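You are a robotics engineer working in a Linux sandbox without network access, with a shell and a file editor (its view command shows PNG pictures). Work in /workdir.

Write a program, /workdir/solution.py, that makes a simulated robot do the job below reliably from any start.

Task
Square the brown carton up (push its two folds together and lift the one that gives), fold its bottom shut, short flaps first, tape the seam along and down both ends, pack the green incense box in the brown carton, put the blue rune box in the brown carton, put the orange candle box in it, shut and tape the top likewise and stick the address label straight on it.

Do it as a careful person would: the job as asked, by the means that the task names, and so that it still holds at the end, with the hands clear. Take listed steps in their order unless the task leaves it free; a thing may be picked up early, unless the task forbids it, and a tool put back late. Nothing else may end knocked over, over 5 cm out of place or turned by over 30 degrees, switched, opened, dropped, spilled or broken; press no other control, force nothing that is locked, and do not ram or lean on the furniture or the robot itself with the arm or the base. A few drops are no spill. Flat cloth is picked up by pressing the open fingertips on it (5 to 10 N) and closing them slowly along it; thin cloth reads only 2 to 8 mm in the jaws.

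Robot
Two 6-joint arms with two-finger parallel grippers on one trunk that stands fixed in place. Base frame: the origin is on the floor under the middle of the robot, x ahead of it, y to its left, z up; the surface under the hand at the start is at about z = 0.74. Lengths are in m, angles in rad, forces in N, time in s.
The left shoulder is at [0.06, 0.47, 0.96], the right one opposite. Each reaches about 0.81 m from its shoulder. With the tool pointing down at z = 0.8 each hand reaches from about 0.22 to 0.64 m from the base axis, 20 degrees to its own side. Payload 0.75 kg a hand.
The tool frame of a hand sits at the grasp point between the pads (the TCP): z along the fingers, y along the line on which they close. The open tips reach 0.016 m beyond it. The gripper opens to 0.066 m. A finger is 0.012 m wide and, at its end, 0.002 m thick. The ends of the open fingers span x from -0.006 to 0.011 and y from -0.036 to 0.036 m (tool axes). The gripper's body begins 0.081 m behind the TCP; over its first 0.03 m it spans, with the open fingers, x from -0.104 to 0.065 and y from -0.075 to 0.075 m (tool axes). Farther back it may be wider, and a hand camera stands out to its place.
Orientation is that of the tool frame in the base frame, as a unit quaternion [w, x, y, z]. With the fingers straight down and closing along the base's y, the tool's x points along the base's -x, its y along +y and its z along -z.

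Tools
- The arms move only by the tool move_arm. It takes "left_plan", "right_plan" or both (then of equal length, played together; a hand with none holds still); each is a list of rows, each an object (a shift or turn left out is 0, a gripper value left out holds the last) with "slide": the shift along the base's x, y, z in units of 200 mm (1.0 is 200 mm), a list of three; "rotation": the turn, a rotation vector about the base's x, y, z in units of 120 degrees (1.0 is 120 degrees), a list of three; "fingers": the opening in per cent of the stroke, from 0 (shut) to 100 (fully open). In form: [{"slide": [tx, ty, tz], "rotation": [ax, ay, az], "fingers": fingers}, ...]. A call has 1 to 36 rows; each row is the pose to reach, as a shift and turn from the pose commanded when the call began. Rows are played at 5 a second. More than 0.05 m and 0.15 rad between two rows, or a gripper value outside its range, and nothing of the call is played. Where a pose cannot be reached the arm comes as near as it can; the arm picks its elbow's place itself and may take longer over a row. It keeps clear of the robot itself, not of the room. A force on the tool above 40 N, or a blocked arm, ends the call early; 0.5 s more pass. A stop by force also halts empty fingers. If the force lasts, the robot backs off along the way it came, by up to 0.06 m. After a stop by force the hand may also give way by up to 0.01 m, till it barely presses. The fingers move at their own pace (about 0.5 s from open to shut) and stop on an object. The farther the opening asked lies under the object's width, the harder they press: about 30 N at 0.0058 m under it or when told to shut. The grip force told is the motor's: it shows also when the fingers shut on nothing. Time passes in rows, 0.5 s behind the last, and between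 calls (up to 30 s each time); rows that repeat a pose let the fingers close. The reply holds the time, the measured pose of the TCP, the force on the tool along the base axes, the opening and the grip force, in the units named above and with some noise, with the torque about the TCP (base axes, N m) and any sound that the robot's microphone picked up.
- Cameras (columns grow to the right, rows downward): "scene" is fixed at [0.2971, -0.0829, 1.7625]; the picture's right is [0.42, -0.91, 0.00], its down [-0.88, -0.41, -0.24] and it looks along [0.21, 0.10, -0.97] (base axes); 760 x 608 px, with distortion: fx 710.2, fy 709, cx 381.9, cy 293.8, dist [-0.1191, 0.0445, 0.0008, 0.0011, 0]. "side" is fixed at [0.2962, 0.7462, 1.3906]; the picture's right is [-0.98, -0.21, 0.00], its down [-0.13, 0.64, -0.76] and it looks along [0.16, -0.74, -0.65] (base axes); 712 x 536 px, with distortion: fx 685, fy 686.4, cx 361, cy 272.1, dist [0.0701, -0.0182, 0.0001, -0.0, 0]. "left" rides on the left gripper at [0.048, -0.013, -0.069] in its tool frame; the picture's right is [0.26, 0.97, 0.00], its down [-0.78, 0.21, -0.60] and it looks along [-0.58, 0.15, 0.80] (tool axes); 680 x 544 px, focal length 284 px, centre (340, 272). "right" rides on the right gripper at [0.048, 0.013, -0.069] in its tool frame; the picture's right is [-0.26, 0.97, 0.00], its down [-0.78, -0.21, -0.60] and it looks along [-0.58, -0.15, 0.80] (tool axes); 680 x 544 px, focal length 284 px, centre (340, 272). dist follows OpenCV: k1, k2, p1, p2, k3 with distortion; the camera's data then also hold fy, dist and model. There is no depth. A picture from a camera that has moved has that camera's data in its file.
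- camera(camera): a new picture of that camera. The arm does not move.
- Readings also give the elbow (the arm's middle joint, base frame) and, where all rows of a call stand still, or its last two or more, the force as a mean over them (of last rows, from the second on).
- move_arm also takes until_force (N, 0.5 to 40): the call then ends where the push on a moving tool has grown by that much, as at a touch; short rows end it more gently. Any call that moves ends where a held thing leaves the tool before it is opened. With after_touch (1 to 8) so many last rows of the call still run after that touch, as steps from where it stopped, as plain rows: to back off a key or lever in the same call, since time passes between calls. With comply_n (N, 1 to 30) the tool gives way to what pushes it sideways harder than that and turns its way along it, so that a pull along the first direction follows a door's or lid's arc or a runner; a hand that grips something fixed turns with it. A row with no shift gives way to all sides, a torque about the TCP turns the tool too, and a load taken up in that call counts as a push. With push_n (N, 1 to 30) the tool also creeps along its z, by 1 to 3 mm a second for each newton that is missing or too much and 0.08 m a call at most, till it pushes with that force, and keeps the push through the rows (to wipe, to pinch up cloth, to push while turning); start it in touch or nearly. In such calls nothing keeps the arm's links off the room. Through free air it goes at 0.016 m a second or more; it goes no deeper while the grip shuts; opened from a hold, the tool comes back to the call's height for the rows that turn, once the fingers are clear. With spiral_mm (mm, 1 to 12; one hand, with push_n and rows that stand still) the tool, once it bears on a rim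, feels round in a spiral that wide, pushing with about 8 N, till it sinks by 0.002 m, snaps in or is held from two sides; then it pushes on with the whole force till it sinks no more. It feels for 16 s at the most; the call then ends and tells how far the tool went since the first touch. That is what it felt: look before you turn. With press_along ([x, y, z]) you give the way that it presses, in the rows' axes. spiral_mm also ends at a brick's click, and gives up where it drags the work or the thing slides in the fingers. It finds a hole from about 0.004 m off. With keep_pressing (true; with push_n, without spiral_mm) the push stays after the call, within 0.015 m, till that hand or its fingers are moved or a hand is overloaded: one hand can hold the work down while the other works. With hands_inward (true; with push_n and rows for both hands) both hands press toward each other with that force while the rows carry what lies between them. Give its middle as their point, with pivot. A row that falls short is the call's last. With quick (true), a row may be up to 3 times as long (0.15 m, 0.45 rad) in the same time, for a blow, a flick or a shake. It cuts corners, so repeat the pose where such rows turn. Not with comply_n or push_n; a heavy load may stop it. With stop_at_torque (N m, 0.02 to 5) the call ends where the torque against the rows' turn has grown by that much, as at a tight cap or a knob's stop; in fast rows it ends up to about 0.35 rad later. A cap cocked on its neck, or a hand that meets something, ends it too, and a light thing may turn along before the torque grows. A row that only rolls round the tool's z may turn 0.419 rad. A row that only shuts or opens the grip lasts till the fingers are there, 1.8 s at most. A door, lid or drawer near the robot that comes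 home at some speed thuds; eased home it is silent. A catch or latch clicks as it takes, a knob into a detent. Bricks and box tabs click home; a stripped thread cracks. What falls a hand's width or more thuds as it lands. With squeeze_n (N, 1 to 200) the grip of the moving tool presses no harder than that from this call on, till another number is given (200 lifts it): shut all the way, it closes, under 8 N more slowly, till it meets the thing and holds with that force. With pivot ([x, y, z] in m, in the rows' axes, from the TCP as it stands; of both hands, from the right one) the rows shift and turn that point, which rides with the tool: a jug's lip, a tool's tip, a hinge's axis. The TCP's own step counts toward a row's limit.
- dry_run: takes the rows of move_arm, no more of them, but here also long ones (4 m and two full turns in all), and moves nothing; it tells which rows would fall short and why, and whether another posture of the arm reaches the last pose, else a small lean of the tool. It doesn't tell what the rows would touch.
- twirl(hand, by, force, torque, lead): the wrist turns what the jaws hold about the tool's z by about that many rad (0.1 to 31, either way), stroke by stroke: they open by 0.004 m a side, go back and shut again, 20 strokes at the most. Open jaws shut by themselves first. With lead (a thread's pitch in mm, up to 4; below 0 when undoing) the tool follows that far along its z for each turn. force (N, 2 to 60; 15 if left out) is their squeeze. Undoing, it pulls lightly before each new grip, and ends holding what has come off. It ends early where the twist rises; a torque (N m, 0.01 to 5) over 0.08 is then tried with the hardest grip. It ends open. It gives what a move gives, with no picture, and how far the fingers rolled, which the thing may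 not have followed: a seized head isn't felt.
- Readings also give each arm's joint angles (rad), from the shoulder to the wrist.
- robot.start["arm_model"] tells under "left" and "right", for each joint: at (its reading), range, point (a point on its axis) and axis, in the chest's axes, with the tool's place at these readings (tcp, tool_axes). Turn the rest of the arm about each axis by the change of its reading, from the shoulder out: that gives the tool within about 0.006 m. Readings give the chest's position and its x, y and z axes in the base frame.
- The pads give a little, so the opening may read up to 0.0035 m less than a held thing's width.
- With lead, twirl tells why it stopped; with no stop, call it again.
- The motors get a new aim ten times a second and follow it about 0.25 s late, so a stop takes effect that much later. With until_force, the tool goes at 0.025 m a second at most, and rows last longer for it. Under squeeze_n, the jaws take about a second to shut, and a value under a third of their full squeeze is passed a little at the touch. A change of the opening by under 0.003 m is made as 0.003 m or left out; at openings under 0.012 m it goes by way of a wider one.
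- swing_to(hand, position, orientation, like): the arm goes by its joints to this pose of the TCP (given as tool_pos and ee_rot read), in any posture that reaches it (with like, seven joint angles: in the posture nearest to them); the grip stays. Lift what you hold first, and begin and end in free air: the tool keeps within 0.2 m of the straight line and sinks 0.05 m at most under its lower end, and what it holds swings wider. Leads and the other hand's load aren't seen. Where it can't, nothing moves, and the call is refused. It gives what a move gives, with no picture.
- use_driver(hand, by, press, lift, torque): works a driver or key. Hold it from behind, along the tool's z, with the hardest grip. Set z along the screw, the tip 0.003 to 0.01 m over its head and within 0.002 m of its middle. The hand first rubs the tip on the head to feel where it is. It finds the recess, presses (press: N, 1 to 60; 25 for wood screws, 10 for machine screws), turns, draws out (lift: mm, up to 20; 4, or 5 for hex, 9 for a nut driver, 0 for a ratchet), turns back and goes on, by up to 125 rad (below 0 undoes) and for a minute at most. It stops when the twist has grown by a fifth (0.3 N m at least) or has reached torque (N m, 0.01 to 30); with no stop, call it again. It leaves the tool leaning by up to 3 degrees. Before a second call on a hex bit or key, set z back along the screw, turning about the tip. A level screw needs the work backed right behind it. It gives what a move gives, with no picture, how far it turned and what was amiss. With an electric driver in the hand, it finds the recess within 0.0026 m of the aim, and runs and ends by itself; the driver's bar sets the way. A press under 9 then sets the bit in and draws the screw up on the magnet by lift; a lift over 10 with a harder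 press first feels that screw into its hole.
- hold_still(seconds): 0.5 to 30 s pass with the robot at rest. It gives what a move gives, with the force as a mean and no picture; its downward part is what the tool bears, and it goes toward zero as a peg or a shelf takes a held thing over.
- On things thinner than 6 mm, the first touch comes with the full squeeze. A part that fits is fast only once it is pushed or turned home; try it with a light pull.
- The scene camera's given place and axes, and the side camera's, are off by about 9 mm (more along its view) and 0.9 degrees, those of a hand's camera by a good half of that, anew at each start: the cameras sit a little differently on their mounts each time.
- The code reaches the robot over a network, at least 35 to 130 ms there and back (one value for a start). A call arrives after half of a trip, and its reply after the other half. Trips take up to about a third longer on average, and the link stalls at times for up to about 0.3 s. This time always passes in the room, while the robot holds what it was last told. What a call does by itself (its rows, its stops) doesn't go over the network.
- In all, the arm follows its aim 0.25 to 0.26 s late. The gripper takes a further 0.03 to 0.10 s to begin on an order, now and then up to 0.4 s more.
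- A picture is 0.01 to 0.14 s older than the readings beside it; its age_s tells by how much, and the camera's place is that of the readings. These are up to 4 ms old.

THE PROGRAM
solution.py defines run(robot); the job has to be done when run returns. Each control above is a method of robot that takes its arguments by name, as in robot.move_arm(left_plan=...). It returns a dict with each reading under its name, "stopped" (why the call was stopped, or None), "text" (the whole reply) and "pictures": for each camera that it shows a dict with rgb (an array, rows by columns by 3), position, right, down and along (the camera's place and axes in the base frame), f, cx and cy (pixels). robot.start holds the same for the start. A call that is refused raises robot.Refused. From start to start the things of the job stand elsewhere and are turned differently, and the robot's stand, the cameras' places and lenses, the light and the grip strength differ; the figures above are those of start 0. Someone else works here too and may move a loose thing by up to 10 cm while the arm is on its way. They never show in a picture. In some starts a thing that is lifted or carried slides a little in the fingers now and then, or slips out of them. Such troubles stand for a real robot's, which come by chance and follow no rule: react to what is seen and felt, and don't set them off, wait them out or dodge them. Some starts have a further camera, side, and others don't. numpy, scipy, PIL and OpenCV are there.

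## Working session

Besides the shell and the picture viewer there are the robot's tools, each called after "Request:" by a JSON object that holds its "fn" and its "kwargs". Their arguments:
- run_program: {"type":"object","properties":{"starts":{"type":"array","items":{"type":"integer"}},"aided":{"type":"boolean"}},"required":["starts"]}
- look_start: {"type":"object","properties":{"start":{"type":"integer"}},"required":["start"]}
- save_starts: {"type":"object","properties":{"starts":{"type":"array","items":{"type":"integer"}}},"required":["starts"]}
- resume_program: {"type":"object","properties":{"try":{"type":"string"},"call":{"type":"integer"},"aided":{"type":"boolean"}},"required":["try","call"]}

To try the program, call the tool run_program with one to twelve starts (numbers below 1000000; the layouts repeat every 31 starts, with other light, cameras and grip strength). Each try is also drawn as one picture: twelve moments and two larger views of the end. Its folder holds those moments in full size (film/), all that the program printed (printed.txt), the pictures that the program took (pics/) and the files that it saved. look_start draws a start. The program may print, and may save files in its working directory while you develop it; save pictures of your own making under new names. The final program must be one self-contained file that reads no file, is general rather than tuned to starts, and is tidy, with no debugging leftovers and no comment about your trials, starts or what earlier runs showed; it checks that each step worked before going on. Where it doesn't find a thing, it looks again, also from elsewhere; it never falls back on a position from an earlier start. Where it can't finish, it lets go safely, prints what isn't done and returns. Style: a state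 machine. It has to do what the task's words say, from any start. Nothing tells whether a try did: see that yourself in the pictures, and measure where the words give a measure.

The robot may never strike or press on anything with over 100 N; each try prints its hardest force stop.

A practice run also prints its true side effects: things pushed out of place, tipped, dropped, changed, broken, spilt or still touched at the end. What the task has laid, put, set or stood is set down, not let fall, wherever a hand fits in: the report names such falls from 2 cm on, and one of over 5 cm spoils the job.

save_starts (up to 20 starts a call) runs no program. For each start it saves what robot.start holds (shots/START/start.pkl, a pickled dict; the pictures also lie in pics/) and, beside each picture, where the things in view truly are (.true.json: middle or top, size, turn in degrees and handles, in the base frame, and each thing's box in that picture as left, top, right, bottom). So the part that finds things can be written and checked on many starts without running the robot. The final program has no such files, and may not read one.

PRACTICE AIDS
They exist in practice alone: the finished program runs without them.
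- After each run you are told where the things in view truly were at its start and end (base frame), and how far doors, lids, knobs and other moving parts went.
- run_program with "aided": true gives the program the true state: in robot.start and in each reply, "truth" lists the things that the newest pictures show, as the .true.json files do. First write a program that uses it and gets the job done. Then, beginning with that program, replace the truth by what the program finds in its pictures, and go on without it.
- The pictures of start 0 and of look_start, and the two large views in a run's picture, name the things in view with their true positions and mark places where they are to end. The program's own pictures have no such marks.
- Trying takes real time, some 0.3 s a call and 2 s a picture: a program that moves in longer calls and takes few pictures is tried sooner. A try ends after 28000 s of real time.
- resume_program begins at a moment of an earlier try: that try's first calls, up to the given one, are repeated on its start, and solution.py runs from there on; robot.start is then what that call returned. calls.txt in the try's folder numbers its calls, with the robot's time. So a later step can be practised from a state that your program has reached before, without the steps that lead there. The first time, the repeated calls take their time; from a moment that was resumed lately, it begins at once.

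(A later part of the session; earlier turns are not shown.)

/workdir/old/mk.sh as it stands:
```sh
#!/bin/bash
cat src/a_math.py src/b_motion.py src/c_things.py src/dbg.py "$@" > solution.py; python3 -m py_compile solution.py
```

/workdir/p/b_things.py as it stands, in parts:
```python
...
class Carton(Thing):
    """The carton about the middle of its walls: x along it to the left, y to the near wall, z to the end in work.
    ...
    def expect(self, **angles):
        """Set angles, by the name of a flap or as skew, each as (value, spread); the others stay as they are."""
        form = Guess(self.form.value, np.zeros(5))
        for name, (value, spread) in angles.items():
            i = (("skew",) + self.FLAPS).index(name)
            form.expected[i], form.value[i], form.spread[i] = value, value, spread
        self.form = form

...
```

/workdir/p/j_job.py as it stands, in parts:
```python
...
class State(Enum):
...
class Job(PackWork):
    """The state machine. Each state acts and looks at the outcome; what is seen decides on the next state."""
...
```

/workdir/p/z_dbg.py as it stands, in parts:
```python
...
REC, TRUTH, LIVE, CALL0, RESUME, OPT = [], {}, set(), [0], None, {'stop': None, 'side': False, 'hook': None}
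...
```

```bash
cd /workdir; cat p/g_carton.py
```

```text
# ------------------------------------------------------------------ handling the carton

DRIFTS = (0.06, 0.1)            # the carton may be slid this far to the right while it is squared
FLAT_MIDDLE = Pose(-X * WIDTH / 2)


def squaring(arm, ground, slide, level=0.0):
    """One hand's steps to square the flat carton, in stages. The left holds its fold down, the right lifts the other.

    The walls are taken well past square, as they spring back. The level is that of the table for this hand.
    """
    table = ground.moved(Z * (TABLE + level))

    def at(skew, force=0.0, ease_off=0.0):
        swing, rock = rad(min(skew, 88)), rad(max(skew - 88, 0))
        drift = -X * (slide * (1 - math.cos(swing)) + ease_off)
        right = vec(-LENGTH / 2 - WIDTH * math.cos(swing), 0, WIDTH * math.sin(swing))
        left = vec(LENGTH * (math.cos(rock) - 0.5), 0, LENGTH * math.sin(rock))
        push = unit(left - right) * force
        if arm.side < 0:
            lean = np.interp(skew, (100, 135), (18, 30))
            return touch(table, right + drift + Z * (0.0028 + ease_off * 0.3), aim(0, lean), FORE_CORNER, push)
        lean, down = np.interp(skew, (35, 88), (16, 46)), np.interp(skew, (10, 40, 80, 85), (3, 1.5, 1.5, 0))
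        return touch(table, left + drift + Z * 0.0125 * math.sin(rad(lean)), aim(180, lean), FORE_CORNER,
                     -push * (1, 1, min(1, rock * 10)) - Z * down)

    def closing(*skews):
        return [at(skew, np.interp(skew, (2, 3, 6, 7.5, 24, 35, 50, 80, 130, 135), (8, 9, 13.5, 15, 15, 8, 4, 2, 2, 5)))
                for skew in np.r_[skews]]

    out, first, last = ground.R @ X * arm.side, at(2), at(88, 0, 0.012)
    easing = [at(skew, np.interp(skew, (88, 105, 133, 135), (0, 0.5, 0.5, 3)), np.interp(skew, (88, 105), (0.012, 0)))
              for skew in np.r_[135:88:-2]]
    return {"beside": [first.moved(out * 0.01 + Z * 0.035), first.moved(out * 0.009)], "touch": [first],
            "press": closing(2, 3), "break": closing(slice(4, 7), slice(7.5, 25, 1.5), slice(26, 37, 2)),
            "swing": closing(slice(38, 135, 2), 135, 135) + easing,
            "leave": [last, last.moved(out * 0.02 + Z * 0.015), last.moved(out * 0.035 + Z * 0.07)]}


def hinge(name, angle):
    """A flap's frame on the carton's top: x along its crease, y out of its outer face, z to its free edge."""
    turn, half = {"near": (0, WIDTH), "left": (-90, LENGTH), "far": (180, WIDTH), "right": (90, LENGTH)}[name]
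    return Pose(R=Rz(rad(turn))) @ Pose((0, (half + BOARD) / 2, HINGE[name] - HEIGHT / 2), Rx(rad(angle)))


def on_flap(top, name, angle, axes, force=0.0, along=0.0, up=0.058, face=1, at=TIP):
    """The step that presses a fingertip on the outer face (1) or the inner one (-1) of a flap at that angle."""
    flap = hinge(name, angle)
    return touch(top, flap @ vec(along, face * BOARD / 2, up), axes, at, -flap.R[:, 1] * face * force)


def inward(arm):
    """The heading, on the carton, from an arm's side to its middle."""
    return 90 + 90 * arm.side


class CartonWork(Cell):
    """Squaring the carton, turning it about and folding its flaps."""

    def __init__(self, robot):
        super().__init__(robot)
        self.fold_bias = 0.0            # how much higher than usual the right hand takes its fold

    @property
    def footing(self):
        """The pose on the floor under the carton's middle."""
        return flat_pose(*self.carton.middle.p[:2], self.carton.ground.yaw)

    def merit_at(self, ground, plan, *arguments):
        """How well a plan would go with the carton at that place."""
        kept = self.carton.ground
        self.carton.put(ground)
        worth = merit(plan, *arguments)
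        self.carton.put(kept)
        return worth

    def station(self, aside=0.0):
        """Where the carton stands for folding and packing."""
        return flat_pose(max(0.42, self.edge + 0.09), aside, rad(90))

    def depth(self):
        """How far ahead the middle of the lying carton should be."""
        return min(0.465, self.leaflet.ground.p[0] - 0.145) if self.leaflet in self.things else 0.465

    def tilted(self, footing, angle, lift=0.0):
        """The carton's middle when it is rolled about its length by an angle, its lowest edge so far over the table."""
        height = HALF_WIDTH * abs(math.sin(angle)) + self.carton.foot * math.cos(angle)
        return footing @ Pose(Z * (TABLE + height + lift), Rx(angle))

    def rolling(self, start, end, angles, lift):
        """Frames of the carton's middle as it is lifted a little, taken to another footing and angle and set down."""
        middle = [self.tilted(start.toward(end, t), np.interp(t, (0, 1), angles), lift) for t in np.linspace(0, 1, 9)]
        return [self.tilted(start, angles[0])] + middle + [self.tilted(end, angles[1])]

    # -------------------------------------------------------------- flat

    def flat_room(self, grounds):
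        """How far the flat carton's outline stays from everything else at these places."""
        rim = Solid(FLAT_MIDDLE.moved(Z * (TABLE + 0.005)), (LENGTH + WIDTH + BOARD, 2 * ON_FLAPS, 0))
        points = np.vstack([ground @ rim.pose @ rim.edges(0.02)[0] for ground in grounds])
        return min(solid.distance(points).min() for solid in self.surroundings(self.carton))

    def squaring_ways(self, drift):
        def make(arm):
            stages = squaring(arm, self.carton.ground, drift)
            return [step for steps in stages.values() for step in steps[:-1:8] + steps[-1:]]

        return self.plan_both(make, [()], moving=[self.carton])

    def squaring_merit(self, ground, drift):
        """How well the carton can be squared from there, and then stood up."""
        return min(self.merit_at(ground, self.squaring_ways, drift), (self.flat_room([ground]) + 0.008) / 0.015,
                   self.merit_at(ground @ Pose(-X * drift), self.standing_ways), (ground.p[0] - self.edge) / 0.06)

    def berth(self):
        """A better place to square the carton than where it lies, if there is one and it is needed; else None."""
        def place(ahead, aside, turn):
            return flat_pose(self.depth() + ahead, aside, rad(90 + turn))

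        ground = self.carton.ground
        here = max(self.squaring_merit(ground, drift) for drift in DRIFTS) if abs(wrap(ground.yaw - rad(90))) < rad(13) else -1
        if here > 0.6:
            return None
        options = around((0, -0.02, 0.02, -0.04), np.r_[-0.025:0.1:0.012], (0, 8, -8), DRIFTS)
        best, worth = best_of(options, lambda *option: self.squaring_merit(place(*option[:3]), option[3]),
                              strays((0, 0.05, 0, DRIFTS[0]), (4, 1.5, 0.015, 1)))
        return None if here > max(0, worth - 0.3) else place(*best[:3])

    def line_up(self, end):
        """Slide the flat carton to another place under two fingertips."""
        carton = self.carton
        start, finish = carton.ground @ FLAT_MIDDLE, end @ FLAT_MIDDLE

        def slide(ahead, aside):
            return [start.toward(finish, t).moved(vec(ahead, aside, 0) * math.sin(math.pi * t)) for t in np.linspace(0, 1, 9)]

        middles = slide(*max(around((0, -0.025, 0.025, -0.05), (0, -0.025, 0.025)), key=lambda bulge: min(
            self.flat_room([middle @ FLAT_MIDDLE.inv() for middle in slide(*bulge)[2:]]), 0.008) - 0.05 * norm(bulge)))

        def make(arm, heading, lean):
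            points = [middle @ vec(arm.side * 0.09, 0, TABLE + 0.012) for middle in middles]
            steps = [touch(Pose(), point, aim(heading * arm.side, lean), REAR_CORNER,
                           -Z * 7 + (point - before) / max(norm(point - before), 0.002) * 2.5)
                     for before, point in zip(points[:1] + points, points + points[-1:])]
            return [steps[0].moved(Z * 0.03), steps[0].moved(0)] + steps + [steps[-1].moved(0), steps[-1].moved(Z * 0.03)]

        ways = self.plan_both(make, around((-60, -80, -40), (20, 30, 10)), touching=[carton])
        self.approach(ways, 0)
        self.confirm(carton)
        self.follow({arm: way.steps[1:] for arm, way in ways.items()}, 0.008)
        carton.put(end)
        self.watch()

    def square(self):
        """Push the folds together. Taken too low the right one does not give, taken too high the finger slips over it."""
        carton, left, right = self.carton, self.left, self.right
        drift = max(DRIFTS, key=partial(self.squaring_merit, carton.ground))
        self.approach(self.squaring_ways(drift), 0)
        self.confirm(carton)
        beside = {arm: squaring(arm, carton.ground, drift)["beside"][-1] for arm in self.arms}
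        levels = self.feel(beside, TABLE, REAR_CORNER)
        levels[right] += self.fold_bias
        stages = {arm: squaring(arm, carton.ground, drift, levels[arm]) for arm in self.arms}

        def stage(name, pace):
            """Tells how much farther apart than meant the fingertips then are."""
            self.follow({arm: stages[arm][name] for arm in self.arms}, pace)
            return norm(left.pose @ FORE_CORNER - right.pose @ FORE_CORNER) - norm(left.aim @ FORE_CORNER - right.aim @ FORE_CORNER)

        self.follow({arm: stages[arm]["beside"][1:] for arm in self.arms})
        self.settle(right, within=0.0006)
        stage("touch", 0.003)
        gap = stage("press", 0.01)
        if gap > -0.012:
            gap = stage("break", 0.01)
        if abs(gap) > 0.012:
            self.fold_bias += math.copysign(0.0013, gap)
            if gap > 0:
                self.follow({arm: [Step(step.pose, step.force * 0.6, step.at).moved(0) for step in stages[arm]["break"][::-4]]
                             for arm in self.arms}, 0.01)
            self.follow({arm: stages[arm]["beside"][:1] for arm in self.arms}, 0.01)
            raise Trouble("the carton has stayed flat")
        stage("swing", 0.01)
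        stage("leave", 0.01)
        carton.put(carton.ground @ Pose(-X * (drift + 0.005)))
        self.watch(skew=(80, 30))

    # -------------------------------------------------------------- turning

    def standing_ways(self):
        def make(arm, lean, across):
            frames = self.rolling(self.footing, self.station(), (-math.pi / 2, 0), 0.01)
            name, splay = arm.hand, np.interp(range(len(frames)), (1, 5), (0, -22))
            steps = [Step(frame @ Pose(Z * HEIGHT / 2) @ hinge(name, angle) @ Pose(R=Rz(rad(90 * arm.side)))
                          @ Pose((0, across, 0.055), aim(90, lean, 180)), Z * 0.4) for frame, angle in zip(frames, splay)]
            return [steps[0].backed(0.046)] + steps + [steps[-1].backed(0.045)]

        return self.plan_both(make, around((25, 15, 35, 45), (-0.015, 0, 0.015)), strays((25, -0.015), (0.004, 1)),
                              moving=[self.carton], opening=0.04)

    def stand(self):
        """Take the lying carton by the short flaps of its open end and stand it with that end up."""
        carton = self.carton
        paths = self.come_to(carton, self.standing_ways(), 0.04)
        self.follow({arm: steps[1:2] for arm, steps in paths.items()}, 0.015)
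        self.grip(self.arms, 0)
        if min(arm.width for arm in self.arms) < 0.001:
            raise Trouble("a hand has missed its flap")
        self.follow({arm: steps[2:-2] for arm, steps in paths.items()}, 0.012)
        carton.stand()
        carton.put(self.station())
        carton.expect(skew=(90, 0))
        self.settle(*self.arms)
        self.follow({arm: steps[-2:-1] for arm, steps in paths.items()}, 0.003)
        self.grip(self.arms, STROKE)
        self.follow({arm: steps[-1:] for arm, steps in paths.items()})
        self.watch(skew=(89, 4), left=(-5, 12), right=(-5, 12), near=(0, 4), far=(0, 4))

    def swept_room(self, footings):
        """How far the foot of the standing carton stays from everything else at these places."""
        rim = Solid(Z * (TABLE + 0.005), (2 * HALF_LENGTH, 2 * HALF_WIDTH, 0))
        points = np.vstack([footing @ rim.pose @ rim.edges(0.02)[0] for footing in footings])
        return min(solid.distance(points).min() for solid in self.surroundings(self.carton))

    def turning_ways(self, end):
        """Ways to slide the standing carton to a footing with two opposite corners caught between the open fingers."""
        def footings():
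            return [self.footing.toward(end, t) for t in np.linspace(0, 1, 7)]

        def make(arm, swivel, lean):
            corner, heading = vec(HALF_LENGTH, -HALF_WIDTH, 0) * arm.side, inward(arm) - 45
            point = corner + Rz(rad(heading - swivel)) @ X * STROKE / 2 + Z * (TABLE + self.carton.foot + 0.02)
            steps = [touch(footing, point, aim(heading + swivel, lean), FORE_CORNER, -unit(corner) * 2.5)
                     for footing in footings()]
            return ([steps[0].backed(0.04), steps[0].backed(0.004)] + steps
                    + [steps[-1], steps[-1].backed(0.004), steps[-1].backed(0.04)])

        if self.swept_room(footings()[2:]) < min(0.004, self.swept_room([self.footing])):
            raise Trouble("there is no room to turn the carton")
        return self.plan_both(make, around((0, 12, -12, 22, -22), (45, 35, 55, 27)), strays((0, 45), (0.003, 0.002)),
                              moving=[self.carton], opening=STROKE)

    def handle(self, ways):
        """Close in on the carton with both open hands and move it."""
        paths = self.come_to(self.carton, ways, STROKE)
        self.follow({arm: steps[1:3] for arm, steps in paths.items()}, 0.006)
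        self.follow({arm: steps[3:] for arm, steps in paths.items()}, 0.008)

    def turn(self, end):
        self.handle(self.turning_ways(end))
        self.carton.put(end)
        return self.watch()

    def place_for(self, plan, options, place, cost):
        """None if the plan goes well where the carton stands, else the best place to turn it to first."""
        def value(*option):
            worth = self.merit_at(place(*option), plan)
            return min(worth, merit(self.turning_ways, place(*option)) + 0.3) if worth > 0 else worth

        here = merit(plan)
        if here > 0.6:
            return None
        best, worth = best_of(options, value, cost)
        return None if here > max(0, worth - 0.3) else place(*best)

    def tipping_ways(self, end):
        """Ways to lay the carton down, clamped by its end walls between the open fingertips, which stand nearly square to them."""
        def make(arm, azimuth, slant):
            axes = Rx(-rad(azimuth)) @ aim(inward(arm), 90 - slant)
            point = vec(arm.side * HALF_LENGTH, 0.03, min(0.01, 0.038 - 0.0345 * math.sin(rad(azimuth))))
            frames = self.rolling(self.footing, end, (0, math.pi / 2), 0.012)
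            steps = [touch(frame, point, axes, FORE_CORNER, -X * arm.side * 7) for frame in frames]
            first, last = frames[0].R @ X * arm.side, frames[-1].R @ X * arm.side
            return [steps[0].moved(first * 0.016), steps[0].moved(0)] + steps + [steps[-1].moved(0), steps[-1].moved(last * 0.016)]

        return self.plan_both(make, around((50, 65, 35, 80, 20), (12, 15, 8)), strays((50, 12), (0.002, 0.005)),
                              moving=[self.carton], opening=STROKE)

    def tipping_end(self):
        """The best place to lay the carton down from where it stands."""
        def place(ahead, aside):
            return flat_pose(self.depth() + ahead, aside, rad(90))

        best, _ = best_of(around((0, -0.02), (0, -0.025, 0.025, -0.05, 0.05, -0.075)),
                              lambda *option: merit(self.tipping_ways, place(*option)), strays(0, (8, 2)))
        return place(*best)

    def tipping_place(self):
        def plan():
            if abs(wrap(self.carton.ground.yaw - rad(90))) > rad(15):
                raise Trouble("the carton is turned the wrong way for tipping")
            return self.tipping_ways(self.tipping_end())

        return self.place_for(plan, around((0, -0.03, 0.03, -0.06)), self.station, strays(0, [2]))

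    def tip_over(self):
        """Lay the carton down with its taped end away from the robot."""
        carton, end = self.carton, self.tipping_end()
        self.handle(self.tipping_ways(end))
        carton.bottom_shut = True
        carton.lay()
        carton.put(end)
        self.watch(**{name: (0, 6) for name in carton.FLAPS})

    # -------------------------------------------------------------- flaps

    def sweep(self, make, options, cost=None):
        """Work on the flaps with the closed fingertips of both hands."""
        paths = self.come_to(self.carton, self.plan_both(make, options, cost, moving=[self.carton]), 0)
        self.follow({arm: steps[1:] for arm, steps in paths.items()}, 0.01)

    def spread(self, names):
        """Bend two flaps, one for each hand, so far outwards that they stay out of the way."""
        carton = self.carton

        def make(arm, turn, lean):
            name = names[self.arms.index(arm)]
            start, axes = carton.flap(name), aim(inward(arm) + turn * arm.side, lean)
            steps = [on_flap(carton.top, name, angle, axes, np.interp(start - angle, (-4, 6, 62), (0, 1.5, 3.5)), face=-1)
                     for angle in np.linspace(start + 22, -90, 10)]
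            steps += [on_flap(carton.top, name, angle, axes, face=-1) for angle in (-75, -55, -35)]
            return [steps[0].moved(Z * 0.04)] + steps + [steps[-1].moved(Z * 0.05)]

        leans = (40, 30, 50) if "near" in names else (5, 15, 0)
        self.sweep(make, around((0, 20, -20, 40), leans), strays((0, leans[0]), (0.002, 0.004)))
        self.watch(**{name: (-43, 15) for name in names})

    def fold_short_flaps(self):
        """Press both short flaps in, well past level, as they spring back.

        A carton without a bottom shears if the fingers slide on its flaps, so there they begin nearly level, pads first.
        """
        carton = self.carton

        def make(arm, turn, flattest):
            def at(angle, force=0.0):
                lean = np.interp(angle, (5, 45, 80, 105, 130), (flattest, 45, 45, 38, 26))
                corner = FORE_CORNER + (REAR_CORNER - FORE_CORNER) * np.interp(angle, (30, 60), (0, 1))
                return on_flap(carton.top, arm.hand, angle, aim(inward(arm) + turn * arm.side, lean), force, up=0.055, at=corner)

            start = carton.flap(arm.hand)
            steps = [at(angle, np.interp(angle - start, (0, 10, 45), (0, 2.5, 7))) for angle in np.linspace(start - 18, 124, 14)]
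            return steps + [at(angle) for angle in (120, 100, 80, 60)] + [at(60).moved(Z * 0.04)]

        self.sweep(make, around((0, 15, -15, 30), (45,) if carton.bottom_shut else (78,)), strays(0, (0.004, 0)))
        self.watch(left=(73, 25), right=(73, 25))

    def fold_long_flaps(self):
        """Bring the near flap over the short ones while the left hand holds these down, then press both well in."""
        carton, left, right = self.carton, self.left, self.right
        begun = carton.flap("near")

        def pinch(angle, lean, down=0.0):
            flap = carton.top @ hinge("near", angle)
            pose = flap @ Pose((-0.085, 0, 0.05), aim(0, lean))
            return Step(pose, -Z * down, pose.inv() @ flap @ (-X * 0.06))

        def pinching(lean):
            return ([pinch(begun, lean).backed(0.055)] + [pinch(angle, lean) for angle in (begun, 0, 35, 65, 38)]
                    + [pinch(38, lean).backed(0.06)])

        def holding(turn, tilt):
            def at(x, y, z, lean, force=0.0):
                step = touch(carton.top, vec(x, y, z), Rx(-rad(tilt)) @ aim(180 + turn, lean, 90), TIP + Y * 0.0345)
                return Step(step.pose, -Z * force)

            return [at(-0.055, -0.008, 0.085, 28), at(-0.055, -0.008, 0.03, 25), at(-0.053, -0.008, -0.01, 22, 2),
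                    at(-0.051, -0.016, 0.03, 22), at(-0.03, -0.022, 0.07, 24), at(0.02, -0.03, 0.13, 30)]

        def pressing(name, start, heading, lean):
            along = -0.025 if name == "near" else -0.02
            steps = [on_flap(carton.top, name, angle, aim(heading, lean), np.interp(angle - start, (-5, 5, 90), (0, 1, 4)), along)
                     for angle in np.linspace(start - 22, 106, 11)]
            return steps + [on_flap(carton.top, name, angle, aim(heading, lean), 0, along) for angle in (100, 75, 50, 28)]

        pin = self.plan(right, pinching, around((60, 50, 70, 40)), strays(60, [0.004]), moving=[carton], opening=0.04)
        hold = self.plan(left, holding, around((0, 6, 12), (0, 4, 8)), strays(0, (0.005, 0.006)), moving=[carton], opening=STROKE)
        self.approach({right: pin}, 0.04)
        self.approach({left: hold}, STROKE)
        self.confirm(carton)
        lean, holds = pin.option[0], holding(*hold.option)
        self.follow({right: [pinch(begun, lean)]}, 0.015)
        self.grip([right], 0)
        if right.width < 0.001:
            raise Trouble("the right hand has missed the near flap")
        self.follow({right: [pinch(angle, lean, 4) for angle in ramp(begun, min(begun, 0) * 0.2, 12)]})
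        self.follow({left: holds[1:2]})
        self.settle(left)
        self.follow({left: holds[2:3]}, 0.007)
        self.follow({right: [pinch(angle, lean, 5) for angle in ramp(0, 50, 6)]})
        self.follow({left: holds[3:]}, 0.012)
        self.follow({right: [pinch(angle, lean, 5) for angle in (55, 60, 65)]})
        carton.expect(near=(65, 0), left=(85, 0), right=(85, 0))

        far = self.plan(left, partial(pressing, "far", carton.flap("far")), around((175, 190, 160), (48, 38, 58)),
                        strays((175, 48), (0.003, 0.004)), moving=[carton], other=right.balls())
        self.approach({left: far}, 0)
        self.follow({left: far.steps[1:11]}, 0.007)
        self.follow({right: [pinch(angle, lean, 2) for angle in (55, 45, 38)]})
        self.grip([right], 0.02)
        self.follow({right: [pinch(38, lean).backed(0.07)]})
        carton.expect(near=(38, 0), far=(100, 0))

        near = self.plan(right, partial(pressing, "near", 35), around((-25, -10, -40), (50, 40, 60)),
                         strays((-25, 50), (0.003, 0.004)), moving=[carton], other=left.balls())
        self.travel(right, near.postures[0], 0)
        self.follow({right: near.steps[1:11]}, 0.007)
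        self.follow({left: far.steps[11:], right: near.steps[11:]}, 0.008)
        self.watch(near=(50, 20), far=(50, 20), left=(78, 0), right=(78, 0))
```

```bash
cd /workdir; cat p/z_dbg.py; cat mk.sh res.sh sl.sh par.sh; cat off.py; cat ck.py
```

```text
# ---- debugging aids (development builds only)
import base64, io, pickle, time, traceback, zlib
np.set_printoptions(precision=4, suppress=True, linewidth=170)
_LOG = open('log.txt', 'w')
def log(*a): print(*a, file=_LOG); _LOG.flush()
REC, TRUTH, LIVE, CALL0, RESUME, OPT = [], {}, set(), [0], None, {'stop': None, 'side': False, 'hook': None}
def ncall(): return CALL0[0] + len(REC)
def _see(r):
    if 'truth' in r:
        LIVE.clear()
        for t in r['truth']: TRUTH[t['name']] = t; LIVE.add(t['name']); SEEN[t['name']] = ncall()
SEEN = {}
_call = Body.call
def _dcall(self, name, **kw):
    try: r = _call(self, name, **kw)
    except Trouble as e: REC.append((name, None, {})); log('  #%d' % ncall(), e); raise
    REC.append((name, kw.get('camera'), {k: v for k, v in r.items() if k not in ('pictures', 'text')}))
    _see(r)
    if r.get('stopped'): log('  #%d STOP' % ncall(), r['stopped'][:150])
    for k in r:
        if ('reach' in k or 'hear' in k) and r[k]: log('  #%d' % ncall(), k, r[k])
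    return r
Body.call = _dcall
def tground(t, turn=0): return flat_pose(t['centre'][0], t['centre'][1], rad(t['yaw'] + turn))
def mm(v): return '(' + ','.join('%.0f' % (x * 1e3) for x in v) + ')'
def true_carton(since=0):
    T = {n: t for n, t in TRUTH.items() if n.startswith('brown carton') and 'inside' not in n}; W = ['left', 'right', 'front', 'back']
    live = [n for n in T if SEEN[n] >= ncall() - since or n in LIVE]
    if len(live) < 3: return None
    walls = sorted([n for n in T if n.endswith('wall')], key=lambda n: -SEEN[n])
    th = 90 if not walls else 180 - T[walls[0]]['now'] if 'back' in walls[0] else T[walls[0]]['now']
    c, pts, fl = Carton(), {}, {}
    for end, s in (('bottom', 1), ('top', -1)):
        fl[end] = [T.get(f'brown carton {w} {end} flap', {'now': 0})['now'] for w in W]; c.form.value[:] = [th] + fl[end]; S = c.shape()
        for i, w in enumerate(W):
            pts['brown carton' if w == 'front' else f'brown carton {w} wall'] = S[i].pose.p; pts[f'brown carton {w} {end} flap'] = S[4 + i].pose.p * (1, 1, s)
    a, d = np.array([pts[n] for n in live]), np.array([T[n]['centre'] for n in live])
    R = Rotation.align_vectors(d - d.mean(0), a - a.mean(0))[0].as_matrix()
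    return Pose(d.mean(0) - R @ a.mean(0), R) @ Pose(-X * WIDTH / 2 * math.cos(rad(th))), th, fl
def report(j, since=3):
    c = j.carton; s = f"M {mm(c.middle.p)} h{deg(c.ground.yaw):.0f} " + ' '.join('%.0f' % v for v in c.form.value); t = true_carton(since)
    if t:
        P, th, fl = t; tilt = deg(math.acos(min(1, np.abs(P.R[2]).max()))); f = fl['top' if c.bottom_shut else 'bottom']; o = fl['bottom' if c.bottom_shut else 'top']
        if c.bottom_shut: f = [f[0], f[1], f[3], f[2]]
        s += f" | T d{mm(c.middle.p - P.p)} dh{deg(wrap(c.ground.yaw - P.yaw)):.1f} tilt{tilt:.0f} {th:.0f} " + ' '.join('%.0f' % v for v in f) + ' / ' + ' '.join('%.0f' % v for v in o)
    return s
def st(a): return f"{a.hand[0]} tip{mm(a.pose @ TIP)} err{mm(a.pose @ TIP - a.aim @ TIP)} w{a.width * 1e3:.1f}"
def _wrap(cls, name, after):
    f = getattr(cls, name)
    def g(self, *a, **k):
        r = f(self, *a, **k); after(self, r, *a, **k); return r
    setattr(cls, name, g)
SHARES = []
_wrap(Cell, 'track', lambda j, r, th, *a, **k: SHARES.append(r))
_wrap(Cell, 'confirm', lambda j, r, th, *a: NOTES.append('cf%.2f' % SHARES[-1]))
_wrap(Cell, 'watch', lambda j, r, **k: NOTES.append('w%.2f' % SHARES[-1]))
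_wrap(Body, 'feel', lambda j, r, *a: NOTES.append('feel' + mm(r.values())))
_agree = agreement
def agreement(*a):
    r = _agree(*a); AG[:] = [r]; return r
AG = [0]
def gun_error(j):
    t, c = TRUTH.get('red tape gun'), true_carton(3)
    if j.right.thing is not j.gun or 'red tape gun' not in LIVE or not c: return ''
    M = j.carton.middle.inv() @ j.right.pose @ j.right.grasp; P = c[0].inv()
    if j.carton.bottom_shut: P = Pose(R=Rx(math.pi)) @ P
    dc, dh = M @ vec(-0.141, 0.05, 0) - P @ vec(*t['centre']), M @ vec(-0.235, 0.032, 0) - P @ vec(*t['handles'][0]); return mm(dc + (dc - dh) * 1.5)
_wrap(TapeWork, 'regrasp', lambda j, r, a, *k: NOTES.append('rg%.2f/%.0f' % (AG[0], deg(lg(a.grasp.R @ Rx(math.pi))[1])) + gun_error(j)))
_wrap(TapeWork, 'tape_shows', lambda j, r, *a: NOTES.append(''.join('?' if x != x else '#' if x > TAPE_SHOWS else '.' for x in r)))
NOTES = []
class _P(pickle.Pickler):
    def persistent_id(s, o):
        if o is s.robot: return 'robot'
        if isinstance(o, type) and globals().get(o.__name__) is o and o.__module__ == Pose.__module__: return o.__name__
class _U(pickle.Unpickler):
    def persistent_load(s, n): return s.robot if n == 'robot' else globals()[n]
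def checkpoint(j, name):
    with open('ck_%04d_%s.pkl' % (ncall(), name), 'wb') as f: p = _P(f, 4); p.robot = j.robot; p.dump((ncall(), {k: v for k, v in j.__dict__.items() if not callable(v)}, TRUTH, SEEN))
_do = Job.do
class Halt(BaseException): pass
def _ddo(self, state):
    if OPT['stop'] and OPT['stop'](self, state): checkpoint(self, state.name); raise Halt
    checkpoint(self, state.name); n = ncall(); NOTES.clear()
    try: _do(self, state)
    except Trouble as e:
        tb = traceback.extract_tb(e.__traceback__); log(f'{n} {state.name} TROUBLE #{ncall()} {e}', [f.name for f in tb[1:] if f.name not in ('g', 'do', '<lambda>')][-3:], *NOTES, 'last%.2f' % (SHARES or [0])[-1], report(self)); raise
    log(f'{n} {state.name}', *NOTES, report(self))
Job.do = _ddo
def side(j):
    try: j.call('camera', camera='side')
    except Trouble: j.call('camera', camera='scene')
def restore(robot):
    u = _U(io.BytesIO(zlib.decompress(base64.b64decode(RESUME)))); u.robot = robot; n, d, T, S = u.load(); CALL0[0] = n; TRUTH.update(T); SEEN.update(S)
    class Blank:
        start = None
    j = Job.__new__(Job); keep = Body.__init__; Body.__init__ = lambda s, r: None; Job.__init__(j, robot); Body.__init__ = keep; j.__dict__.update(d)
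    for old, new in zip([j.gun, j.feeder, j.leaflet] + j.boxes, [make_gun(), make_feeder(), make_leaflet()] + [make_box(n) for n in BOXES]): old.parts = new.parts
    return j
def run(robot):
    _see(robot.start); j = restore(robot) if RESUME else Job(robot)
    try: (OPT['hook'] or Job.run)(j)
    except Halt: pass
    except Exception: log(traceback.format_exc())
    finally: checkpoint(j, 'END'); pickle.dump(({k: v for k, v in robot.start.items() if k not in ('pictures', 'text')}, REC), open('rec.pkl', 'wb')); log('calls', ncall(), 'cpu %.0f' % time.process_time())
#!/bin/bash
cat p/[a-y]_*.py p/z_dbg.py "$@" > solution.py; python3 -m py_compile solution.py
#!/bin/bash
# res.sh RUN CALL [python lines]: build a solution that goes on from a checkpoint
f=$(ls runs/$1*/ck_$(printf %04d $2)_*.pkl | head -1); echo $f
python3 -c "
import sys,zlib,base64; print('RESUME =',repr(base64.b64encode(zlib.compress(open('$f','rb').read())).decode()))" > v/res.py
shift; shift; for l in "$@"; do if [ -f "$l" ]; then cat "$l"; else echo "$l"; fi; done >> v/res.py
./mk.sh v/res.py
#!/bin/bash
# sl.sh [n]: the logs of the last n tries
for d in $(ls -d runs/*/ | sort | tail -${1:-1}); do echo "== $d"; cut -c1-${W:-200} $d/log.txt | grep -E "${G:-.}"; grep -v "^Trouble" $d/printed.txt | tail -4 | cut -c1-300; done
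#!/bin/bash
# par.sh script [layouts]: two processes
export OMP_NUM_THREADS=1 OPENBLAS_NUM_THREADS=1; s=$1; shift; a=(${@:-$(seq 0 30)}); e=(); o=()
for i in "${!a[@]}"; do (( i % 2 )) && o+=(${a[i]}) || e+=(${a[i]}); done
python3 $s ${e[@]} > v/o1.txt 2>&1 & python3 $s ${o[@]} > v/o2.txt 2>&1; wait; cat v/o1.txt v/o2.txt | cut -c1-230
"""offline feasibility: the job with ideal outcomes on the true layouts"""
exec(open('/workdir/core.py').read())
import traceback
def layout(n):
    f=f'/workdir/v/lay{n}.pkl'
    if not os.path.exists(f):
        s=shot(n); b=Cell(Still(s)); v=View(b.scene,s['pictures']['scene'],b.arms); e=table_edge(v); b.edge=e
        ok=b.search(b.leaflet,[v],(e+0.47,0),0.15,np.radians(np.r_[-36:37:6])); g=b.leaflet.ground
        T=truth(n); P={}
        for th in b.boxes+[b.feeder,b.gun,b.carton]+b.trays:
            if TNAME.get(th.name,th.name) in T: th.put(true_ground(th,T))
            else:
                sh=b.search(th,[v],*(((b.feeder,b.gun)[b.trays.index(th)].centre,0.13) if th in b.trays else ((0.5,0),0.7))); print(n,'perceived',th.name,round(sh,2))
                if th is b.carton: b.orient_flat_carton(v)
            b.things.append(th); P[th.name]=(*th.ground.p[:2],th.ground.yaw)
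        pickle.dump((e,g.p[0],g.p[1],g.yaw,ok,P,{k:x for k,x in s.items() if k!='pictures'}),open(f,'wb'))
    return pickle.load(open(f,'rb'))
TURN={'brown carton':180,'label feeder':90}; TNAME={'label feeder':'address label','tape gun':'red tape gun'}
def true_ground(th,T):
    g=tground(T[TNAME.get(th.name,th.name)],TURN.get(th.name,0))
    return g@Pose((0.141,-0.05,0)) if th.name=='tape gun' else g
START=shot(6)
class Ideal(Job):
    def __init__(s,n):
        s.lay=layout(n); super().__init__(Still(dict(s.lay[6],pictures=START['pictures']))); s.notes=[]
        for a in s.arms: a.camera.mount=MOUNT[a.hand]
    def sync(s,opening=None,arms=()):
        for a in s.arms: a.read=a.goal.copy()
        for a in arms:
            if opening is not None: a.width=max(opening,0.0035) if opening==0 else opening
    def swing(s,a,q): a.command(q); s.sync()
    def play(s,plans,opening=None,**k):
        for a,p in plans.items(): a.command(*p[-1])
        s.sync(opening,plans)
    def take(s,arm,thing,grasp,least): super().take(arm,thing,grasp,0); arm.width=least+0.007
    def feel(s,steps,h,p): return {a:0. for a in steps}
    def picture(s,c): return None
    def confirm(s,*a): pass
    def regrasp(s,*a): return 1
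    def seam_is_taped(s):
        c=s.carton; s.watch()
        if not s.glance(s.right, c.top @ (-X * HALF_LENGTH), 0.24, 45 - deg(c.ground.yaw), 38): s.notes.append('noend')
        return True
    def spot(s,t): s.visit(s.arm_for(t),t.centre)
    def watch(s,**angles):
        s.carton.expect(**angles); s.carton.expect(); n=[len(s.glance(a,s.carton.middle.p+Z*0.03,0.38,-75,38)) for a in s.arms if not a.thing]
        if 0 in n: s.notes.append('noview')
    def survey(s):
        e,x,y,yaw,ok,T,_=s.lay; s.edge=e; s.leaflet.put(flat_pose(x,y,yaw)); s.things=[s.leaflet]
        for th in s.boxes+[s.feeder,s.gun,s.carton]+s.trays: th.put(flat_pose(*T[th.name])); s.things.append(th)
    def plan(s,*a,**k):
        w=super().plan(*a,**k); s.ws.append((a[0].hand[0],w.option,round(w.ease,2),round(w.room*1e3))); return w
_bw=best_way; WHY=[]
def best_way(arm,make,options,room,*a,**k):
    w=_bw(arm,make,options,room,*a,**k)
    if w is None: WHY[:]=[arm,make,options,room]
    return w
_cl=clearance; LAST=[]
def clearance(*a): LAST[:]=a; return _cl(*a)
def culprit():
    (m,r),solids,touch_,other=(list(LAST)+[(),None])[:4] if len(LAST)==2 else (list(LAST)+[None])[:4]; best=(9,)
    for sol,f in [(x,0) for x in solids]+[(x,FINGERTIPS) for x in touch_]:
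        d=(sol.distance(m)-r); d[:,:f]=9; i,k=np.unravel_index(d.argmin(),d.shape)
        if d[i,k]<best[0]: best=(d[i,k],f'ball {k-28} vs {sol.colour} {sol.pose.p.round(2)} {d[i,k]*1e3:.0f}')
    return best[1]
def why(n=4):
    arm,make,options,room=WHY; out=[]
    for o in options:
        st=make(*o); poses=[x.pose for x in st[:1]+filled(st,[3]*len(st))]
        for b in(1,-1):
            q=arm.ik(poses,b); m=np.c_[q-RANGE[:,0],RANGE[:,1]-q,np.abs(q[:,4])-STRAIGHT_WRIST]; i,k=np.unravel_index(m.argmin(),m.shape); e=ease(q); r=room(q) if e>-0.3 else np.array([-1.])
            out.append((min(e,0.05)+min(r.min(),0.005)*10,f'   {o} bend {b} ease {e:.2f} at {i/3:.1f}/{len(st)} {"lo hi st".split()[k//6]}{k%6} room {r.min()*1e3:.0f} at {r.argmin()/3:.1f} '+(culprit() if e>-0.3 else '')))
    for x in sorted(out,reverse=True)[:n]: print(x[1])
_gw=Job.gun_way
def gun_way(s,*a):
    w=_gw(s,*a); s.ws.append(('gun',w.option,round(w.ease,2),round(w.room*1e3))); return w
Job.gun_way=gun_way
_b=Cell(Still(START)); MOUNT={a.hand:a.camera.mount for a in _b.arms}
def go(n,verbose=False,upto=None,job=None):
    j=job or Ideal(n); j.ws=[]; seq=[]; t0=time.process_time(); st=None
    try:
        for i in range(40):
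            st=j.due()
            if st is State.DONE or (upto and upto(j,st)): break
            j.ws=[]; WHY.clear(); t=time.process_time(); j.do(st); seq.append(st.name)
            if verbose: print(st.name,'%.1fs'%(time.process_time()-t),j.ws[-4:],j.notes); j.notes=[]
    except Trouble as e:
        tb=traceback.extract_tb(e.__traceback__); print(n,'FAIL',len(seq),st.name,e,[f.name+':'+str(f.lineno) for f in tb[2:]][-4:]); WHY and why(4 if verbose else 1); return j
    if not upto: print(n,st.name,len(seq),'%.0fs'%(time.process_time()-t0),set(j.notes))
    return j
if __name__=='__main__':
    ns=[int(x) for x in sys.argv[1:]]
    for n in ns: go(n,len(ns)==1)
"""load a checkpoint offline"""
exec(open('/workdir/core.py').read())
import io,__main__
def load(run,call):
    f=glob.glob(f'/workdir/runs/{run}*/ck_{call:04d}_*.pkl')[0]
    j=Job(Still(shot(6)))
    class U(pickle.Unpickler):
        def persistent_load(s,n): return j.robot if n=='robot' else globals()[n]
    n,d,T,S=U(open(f,'rb')).load(); j.__dict__.update(d); j.T=T; return j
def views_of(j,run,calls):
    """the pictures of these calls as views, with j's calibration"""
    d=glob.glob(f'/workdir/runs/{run}*')[0]; start,rec=pickle.load(open(d+'/rec.pkl','rb')); out=[]
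    files=[f for f in sorted(glob.glob(d+'/pics/*.png'),key=lambda f:int(f.split('/')[-1].split('_')[0])) if '/000_' not in f]
    base=min(int(os.path.basename(f)[3:7]) for f in glob.glob(d+'/ck_*.pkl')); n=sum(r[0]=='camera' and bool(r[2]) for r in rec); files=files[len(files)-n:]; k=0
    if 'left_tool_pos' in start:
        for a in j.arms: a.take(start)
    for i,(name,cam,r) in enumerate(rec[:max(calls)-base]):
        if 'left_tool_pos' in r:
            for a in j.arms: a.take(r)
        if name=='camera' and r:
            if base+i+1 in calls: v=View({'scene':j.scene,'side':Camera('side'),'left':j.left.camera,'right':j.right.camera}[cam],pic(files[k]),j.arms); v.truth={t['name']:t for t in r.get('truth',[])}; v.file=files[k]; out.append(v)
            k+=1
    return out
```

```bash
cd /workdir; ls ex runs | tail -50 | tr '\n' ' '; echo; cat ex/tp.py | cut -c1-220; cat t13.py | cut -c1-250; cat runs/073*33*/log.txt | tail -32 | cut -c1-200
```

```text
040_start6 041_start6 042_start6 043_start6 044_start6 045_start6 046_start6 047_start6 048_start6 049_start6 050_start6 051_start6 052_start6 053_start6 054_start6 055_start6 056_start6 057_start6 058_start6 059_start6 060_start6 061_start6 062_start6 063_start6 064_start31 064_start32 064_start34 064_start36 064_start40 064_start44 064_start48 064_start53 064_start56 064_start59 065_start6 066_start6 067_start6 068_start33 068_start42 068_start6 069_start6 070_start6 071_start33 071_start42 071_start6 072_start33 073_start33 073_start42 073_start6 073_start62 
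GRIP46=Pose((-0.179,0.0333,-0.006),rv(vec(-3.111,-0.0092,-0.4108)))
def hold(U,x,z,F=0,lean=50): return at_pt(U@vec(x,0,z),U.R@aim(180,lean),RC),-Z*F,RC
def gp(U,grip,x,z,psi,F=(0,0),y=0):
    return Pose(U@vec(x,y,z),gunR(deg(U.yaw),psi))@grip,U.R@vec(F[0],0,F[1]),grip.inv().p
def rollat(b,U,grip): return np.round((U.inv()@b.right.pose@grip.inv()).p*1e3,1)
GRIP50=Pose((-0.1843+0.001,0.0323,-0.0106+0.003),rv(vec(3.1382,-0.0036,0.1447)))
def brace(U,z,F=0,x=-0.03): return at_pt(U@vec(x,-0.058,z),U.R@aim(135,58),RC),-Z*F,RC
exec(open('/workdir/ck.py').read())
import sys
def trace(run,c0,a,b):
    j=load(run,c0); rec=pickle.load(open(glob.glob(f'runs/{run}*')[0]+'/rec.pkl','rb'))[1]
    base=min(int(os.path.basename(f)[3:7]) for f in glob.glob(glob.glob(f'runs/{run}*')[0]+'/ck_*.pkl'))
    for i in range(a,b+1):
        n,c,r=rec[i-1-base]
        if 'left_tool_pos' not in r: continue
        for x in j.arms: x.take(r)
        T={t['name']:t for t in r.get('truth',[])}; top=j.carton.top; U=top.inv()
        end='top' if j.carton.bottom_shut else 'bottom'
        fl=[T.get(f'brown carton {w} {end} flap',{}).get('now') for w in ('left','right','front','back')]
        g=T.get('red tape gun'); cw=T.get('brown carton')
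        s=f"{i} t{r['time']:.0f} fl{fl} car{cw and np.round(U@vec(*cw['centre'])*1e3)} Ltip{np.round(U@(j.left.pose@REAR_CORNER)*1e3)} FL{np.round(top.R.T@r['left_wrist_force'])} FR{np.round(top.R.T@r['right_wrist_force'])}"
        if g: s+=f" gun{np.round(U@vec(*g['centre'])*1e3)} h{np.round(U@vec(*g['handles'][0])*1e3)} tilt{g['tilt']} low{(g['foot_top_z'][0]-top.p[2])*1e3:.0f}"
        print(s,r.get('heard') or '')
if __name__=='__main__': trace(sys.argv[1],*map(int,sys.argv[2:]))
  #557 heard rip, rip, rip, rip, rip
  #558 heard rip
  #559 heard rip, rip
  #561 heard snap
529 TAPE rg0.57/2(-5,0,-2) cf0.84 M (430,-74,866) h160 86 90 90 90 90 | T d(0,3,0) dh-1.4 tilt0 87 90 90 90 90 / 0 -0 0 0
562 PUT_GUN M (430,-74,866) h160 86 90 90 90 90 | T d(0,4,0) dh-1.4 tilt0 87 90 90 90 90 / 0 -0 0 0
573 INSPECT #################???... M (430,-77,866) h162 86 90 90 90 90 | T d(1,1,0) dh0.9 tilt0 87 90 90 90 90 / 0 -0 0 0
580 TAKE_GUN cf0.89 M (430,-77,866) h162 86 90 90 90 90 | T d(1,1,0) dh0.9 tilt0 87 90 90 90 90 / 0 -0 0 0
  #596 swing_to was refused: it found no way there; nothing moved
  #621 heard rip
  #622 heard rip
  #623 heard rip, rip, rip
  #627 heard rip, rip, rip, rip, rip
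  #628 heard rip
  #629 heard rip
  #631 heard snap
594 TAPE rg0.56/2(-2,2,-2) rg0.57/2(-2,4,-2) cf0.84 M (430,-76,866) h161 86 90 90 90 90 | T d(3,2,0) dh-1.7 tilt0 87 90 90 90 90 / 0 -0 0 1
632 PUT_GUN M (430,-76,866) h161 86 90 90 90 90 | T d(3,2,0) dh-1.7 tilt0 87 90 90 90 90 / 0 -0 0 1
645 INSPECT #################???... M (428,-78,866) h163 86 90 90 90 90 | T d(1,-0,0) dh0.3 tilt0 87 90 90 90 90 / 0 -0 0 1
652 TAKE_GUN cf0.85 M (428,-78,866) h163 86 90 90 90 90 | T d(1,0,0) dh0.3 tilt0 87 90 90 90 90 / 0 -0 0 1
  #673 swing_to was refused: it found no way there; nothing moved
  #692 heard rip, rip
  #693 heard rip
  #694 heard rip, rip, rip
  #698 heard rip, rip, rip, rip, rip
  #699 heard rip
671 TAPE rg0.53/4(-3,-0,-2) cf0.84 M (428,-77,866) h163 86 90 90 90 90 | T d(1,1,0) dh-0.3 tilt0 87 90 90 90 90 / 0 -0 0 1
  #704 heard snap
703 PUT_GUN M (428,-77,866) h163 86 90 90 90 90 | T d(1,1,0) dh-0.3 tilt0 87 90 90 90 90 / 0 -0 0 1
714 INSPECT #################???... M (429,-78,866) h163 86 90 90 90 90 | T d(1,1,0) dh-0.2 tilt0 87 90 90 90 90 / 0 -0 0 1
721 TAKE_GUN cf0.87 M (429,-78,866) h163 86 90 90 90 90 | T d(1,1,0) dh-0.2 tilt0 87 90 90 90 90 / 0 -0 0 1
calls 736 cpu 78
```

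```bash
cd /workdir; grep -n "refused" runs/073_start33/log.txt | head -5; grep -n "refused" runs/073_start42/log.txt | head -5; sed -n 225,245p runs/073_start42/calls.txt | cut -c1-100; head -30 runs/073_start42/log.txt | cut -c1-190
cat > v/x.py <<'E'
_ins=Job.inspect
def _i(self):
    try: _ins(self)
    except Trouble: pass
    self.taped, self.tape_laid = True, False; self.carton.expect(**{n:(90,0) for n in Carton.FLAPS})
Job.inspect=_i
OPT['stop']=lambda j,s: j.visits[State.RECOVER]>2 or j.visits[s]>3
E
./res.sh 073_start42 240 v/x.py
```

```text
64:  #531 swing_to was refused: it found no way there; nothing moved
76:  #596 swing_to was refused: it found no way there; nothing moved
88:  #673 swing_to was refused: it found no way there; nothing moved
225 408.2 s move_arm
226 411.2 s move_arm
227 418.9 s move_arm
228 420.9 s move_arm
229 423.6 s move_arm
230 427.6 s move_arm
231 428.9 s swing_to
232 429.8 s swing_to
233 432.4 s move_arm
234 434.1 s move_arm
235 434.9 s move_arm
236 436.0 s move_arm
237 441.8 s move_arm
238 442.8 s move_arm
239 443.9 s move_arm
240 449.3 s move_arm
241 451.1 s move_arm
242 451.1 s camera
243 453.6 s move_arm
244 453.6 s camera
245 453.7 s camera
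0 SURVEY M (491,-35,818) h90 2 0 0 0 0 | T d(0,6,-0) dh0.8 tilt0 2 0 -0 0 0 / 0 -0 0 0
50 LINE_UP cf0.90 w0.95 M (469,-50,818) h90 2 0 0 0 0 | T d(-0,7,-0) dh0.5 tilt0 2 0 -0 0 0 / 0 -0 0 0
64 SQUARE cf0.86 feel(0,2) w0.95 M (469,-61,818) h92 77 0 0 0 0 | T d(1,7,-0) dh0.7 tilt0 77 0 -0 0 0 / 0 -0 0 0
93 STAND cf0.77 w0.92 M (429,2,866) h90 87 -8 -9 -0 -0 | T d(-1,8,-0) dh0.2 tilt0 86 -9 -8 1 0 / 0 -0 2 0
115 SHORT_FLAPS cf0.92 w0.89 M (432,-0,866) h91 87 66 59 -0 -0 | T d(-1,7,-0) dh0.3 tilt0 87 67 59 -2 -1 / 0 -0 1 2
129 LONG_FLAPS cf0.72 w0.85 M (426,9,866) h101 87 78 78 48 52 | T d(-0,8,0) dh0.8 tilt0 88 88 88 47 52 / 0 -0 0 2
165 TURN cf0.87 w0.87 M (435,-61,866) h151 87 78 78 48 52 | T d(0,6,0) dh0.9 tilt0 88 88 89 47 52 / 0 -0 -0 1
180 TAKE_GUN cf0.86 M (435,-61,866) h151 87 78 78 48 52 | T d(0,6,0) dh0.9 tilt0 88 88 89 47 52 / 0 -0 -0 1
  #219 heard rip
  #220 heard rip, rip, rip
  #224 heard rip, rip, rip, rip, rip
  #225 heard rip
  #226 heard rip
  #228 heard snap
192 TAPE rg0.54/-1(-5,-1,-0) rg0.56/-0(-2,2,-2) cf0.89 M (437,-61,866) h151 87 90 90 90 90 | T d(2,8,0) dh-0.0 tilt0 88 90 90 90 90 / 0 -0 -1 1
229 PUT_GUN M (437,-61,866) h151 87 90 90 90 90 | T d(2,8,0) dh-0.0 tilt0 88 90 90 90 90 / 0 -0 -0 1
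240 INSPECT ####################... M (435,-61,866) h152 87 90 90 90 90 | T d(-1,7,0) dh0.6 tilt0 88 90 90 90 90 / 0 -0 -0 1
247 TAKE_GUN cf0.88 M (435,-61,866) h152 87 90 90 90 90 | T d(-1,7,0) dh0.7 tilt0 88 90 90 90 90 / 0 -0 -0 1
  #292 heard rip
  #293 heard rip, rip, rip
  #297 heard rip, rip, rip, rip, rip
  #298 heard rip
  #299 heard rip
  #301 heard snap
263 TAPE rg0.53/1(-5,0,1) rg0.57/2(-3,-2,-1) cf0.82 M (437,-62,866) h151 87 90 90 90 90 | T d(6,2,0) dh1.1 tilt0 88 90 90 90 90 / 0 -0 -0 1
302 PUT_GUN M (437,-62,866) h151 87 90 90 90 90 | T d(6,2,0) dh1.1 tilt0 88 90 90 90 90 / 0 -0 -0 1
315 INSPECT ####################... M (430,-57,866) h151 87 90 90 90 90 | T d(-1,7,0) dh0.7 tilt0 88 90 90 90 90 / 0 -0 -0 1
322 TAKE_GUN cf0.87 M (430,-57,866) h151 87 90 90 90 90 | T d(-1,7,0) dh0.7 tilt0 88 90 90 90 90 / 0 -0 -0 1
343 TAPE TROUBLE #351 the tape gun is not to be made out in the hand ['seal', 'tape', 'poise_gun'] rg0.30/5(-0,34,9) last0.87 M (430,-57,866) h151 87 90 90 90 90 | T d(-1,7,0) dh0.7 tilt0 88
351 RECOVER w0.75 M (432,-59,866) h151 87 90 90 40 69 | T d(1,5,0) dh1.2 tilt0 88 90 90 90 90 / 0 -0 -0 1
runs/073_start42/ck_0240_INSPECT.pkl
```

Request:
{"fn": "resume_program", "kwargs": {"try": "073_start42", "call": 240, "aided": true}}

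```text
start 42: the program ran to its end; ended at 1057 s after 355 calls; force stops 0; side effects: none; picture: runs/074_start42/film.png
truly, at the start (base frame, m): brown carton middle [0.492, 0.033, 0.742], turned -91.0 degrees; green incense box middle [0.415, 0.285, 0.762], turned -87.0 degrees; brown carton inside top [0.447, 0.034, 0.818], turned -91.0 degrees; blue rune box middle [0.485, -0.582, 0.765], turned 2.0 degrees; orange candle box middle [0.458, -0.484, 0.774], turned 13.0 degrees; address label middle [0.55, 0.285, 0.824], turned -90.0 degrees; brown carton left bottom flap middle [0.407, 0.07, 0.748], turned to 0.0 degrees (shut 90.0, open 0.0); brown carton front bottom flap middle [0.403, 0.035, 0.742], turned to 0.0 degrees (shut 90.0, open 0.0); brown carton left wall middle [0.492, 0.069, 0.748], turned to 2.0 degrees (shut 90.0, open 0.0); order board middle [0.515, 0.285, 0.744], turned -90.0 degrees; brown carton left top flap middle [0.577, 0.068, 0.748], turned to 0.0 degrees (shut 90.0, open 0.0); label feeder middle [0.576, 0.285, 0.786], turned -90.0 degrees; brown carton back bottom flap middle [0.401, -0.115, 0.751], turned to 0.0 degrees (shut 90.0, open 0.0); brown carton front top flap middle [0.58, 0.032, 0.742], turned to 0.0 degrees (shut 90.0, open 0.0); brown carton back wall middle [0.49, -0.116, 0.751], turned to 178.0 degrees (shut 90.0, open 0.0); brown carton back top flap middle [0.579, -0.118, 0.751], turned to 0.0 degrees (shut 90.0, open 0.0)
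truly, at the end (base frame, m): brown carton middle [0.468, 0.012, 0.792], turned -33.0 degrees; green incense box middle [0.409, -0.086, 0.76], turned -32.0 degrees; brown carton inside top [0.426, -0.053, 0.748], turned -33.0 degrees; address label middle [0.444, -0.027, 0.845], turned -123.0 degrees; brown carton back top flap middle [0.409, -0.088, 0.843], turned to 89.9 degrees (shut 90.0, open 0.0); brown carton back wall middle [0.389, -0.12, 0.792], turned to 92.0 degrees (shut 90.0, open 0.0); brown carton left top flap middle [0.367, -0.013, 0.839], turned to 89.8 degrees (shut 90.0, open 0.0); brown carton left wall middle [0.334, 0.006, 0.792], turned to 88.0 degrees (shut 90.0, open 0.0); brown carton right top flap middle [0.489, -0.095, 0.839], turned to 89.8 degrees (shut 90.0, open 0.0); brown carton front top flap middle [0.447, -0.02, 0.843], turned to 90.1 degrees (shut 90.0, open 0.0); brown carton back bottom flap middle [0.409, -0.088, 0.742], turned to 90.0 degrees (shut 90.0, open 0.0); brown carton left bottom flap middle [0.367, -0.013, 0.745], turned to 89.7 degrees (shut 90.0, open 0.0); brown carton right wall middle [0.522, -0.115, 0.792], turned to 88.0 degrees (shut 90.0, open 0.0); brown carton front bottom flap middle [0.447, -0.02, 0.742], turned to 90.0 degrees (shut 90.0, open 0.0); order board middle [0.515, 0.285, 0.744], turned -90.0 degrees
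truly, parts that move: brown carton left bottom flap turns from 90 (shut) to 0 (open) degrees: 0 at the start, -22.2 to 95.6 on the way, 89.7 at the end; brown carton front bottom flap turns from 90 (shut) to 0 (open) degrees: 0 at the start, -1.5 to 90.3 on the way, 90 at the end; brown carton left wall turns from 90 (shut) to 0 (open) degrees: 2 at the start, 2 to 108.9 on the way, 88 at the end; brown carton left top flap turns from 90 (shut) to 0 (open) degrees: 0 at the start, -41 to 90 on the way, 89.8 at the end; brown carton back bottom flap turns from 90 (shut) to 0 (open) degrees: 0 at the start, -1.4 to 90.3 on the way, 90 at the end; brown carton front top flap turns from 90 (shut) to 0 (open) degrees: 0 at the start, -64 to 90.3 on the way, 90.1 at the end; brown carton back wall turns from 90 (shut) to 0 (open) degrees: 178 at the start, 71.1 to 178 on the way, 92 at the end; brown carton back top flap turns from 90 (shut) to 0 (open) degrees: 0 at the start, -40.4 to 90.3 on the way, 89.9 at the end
```

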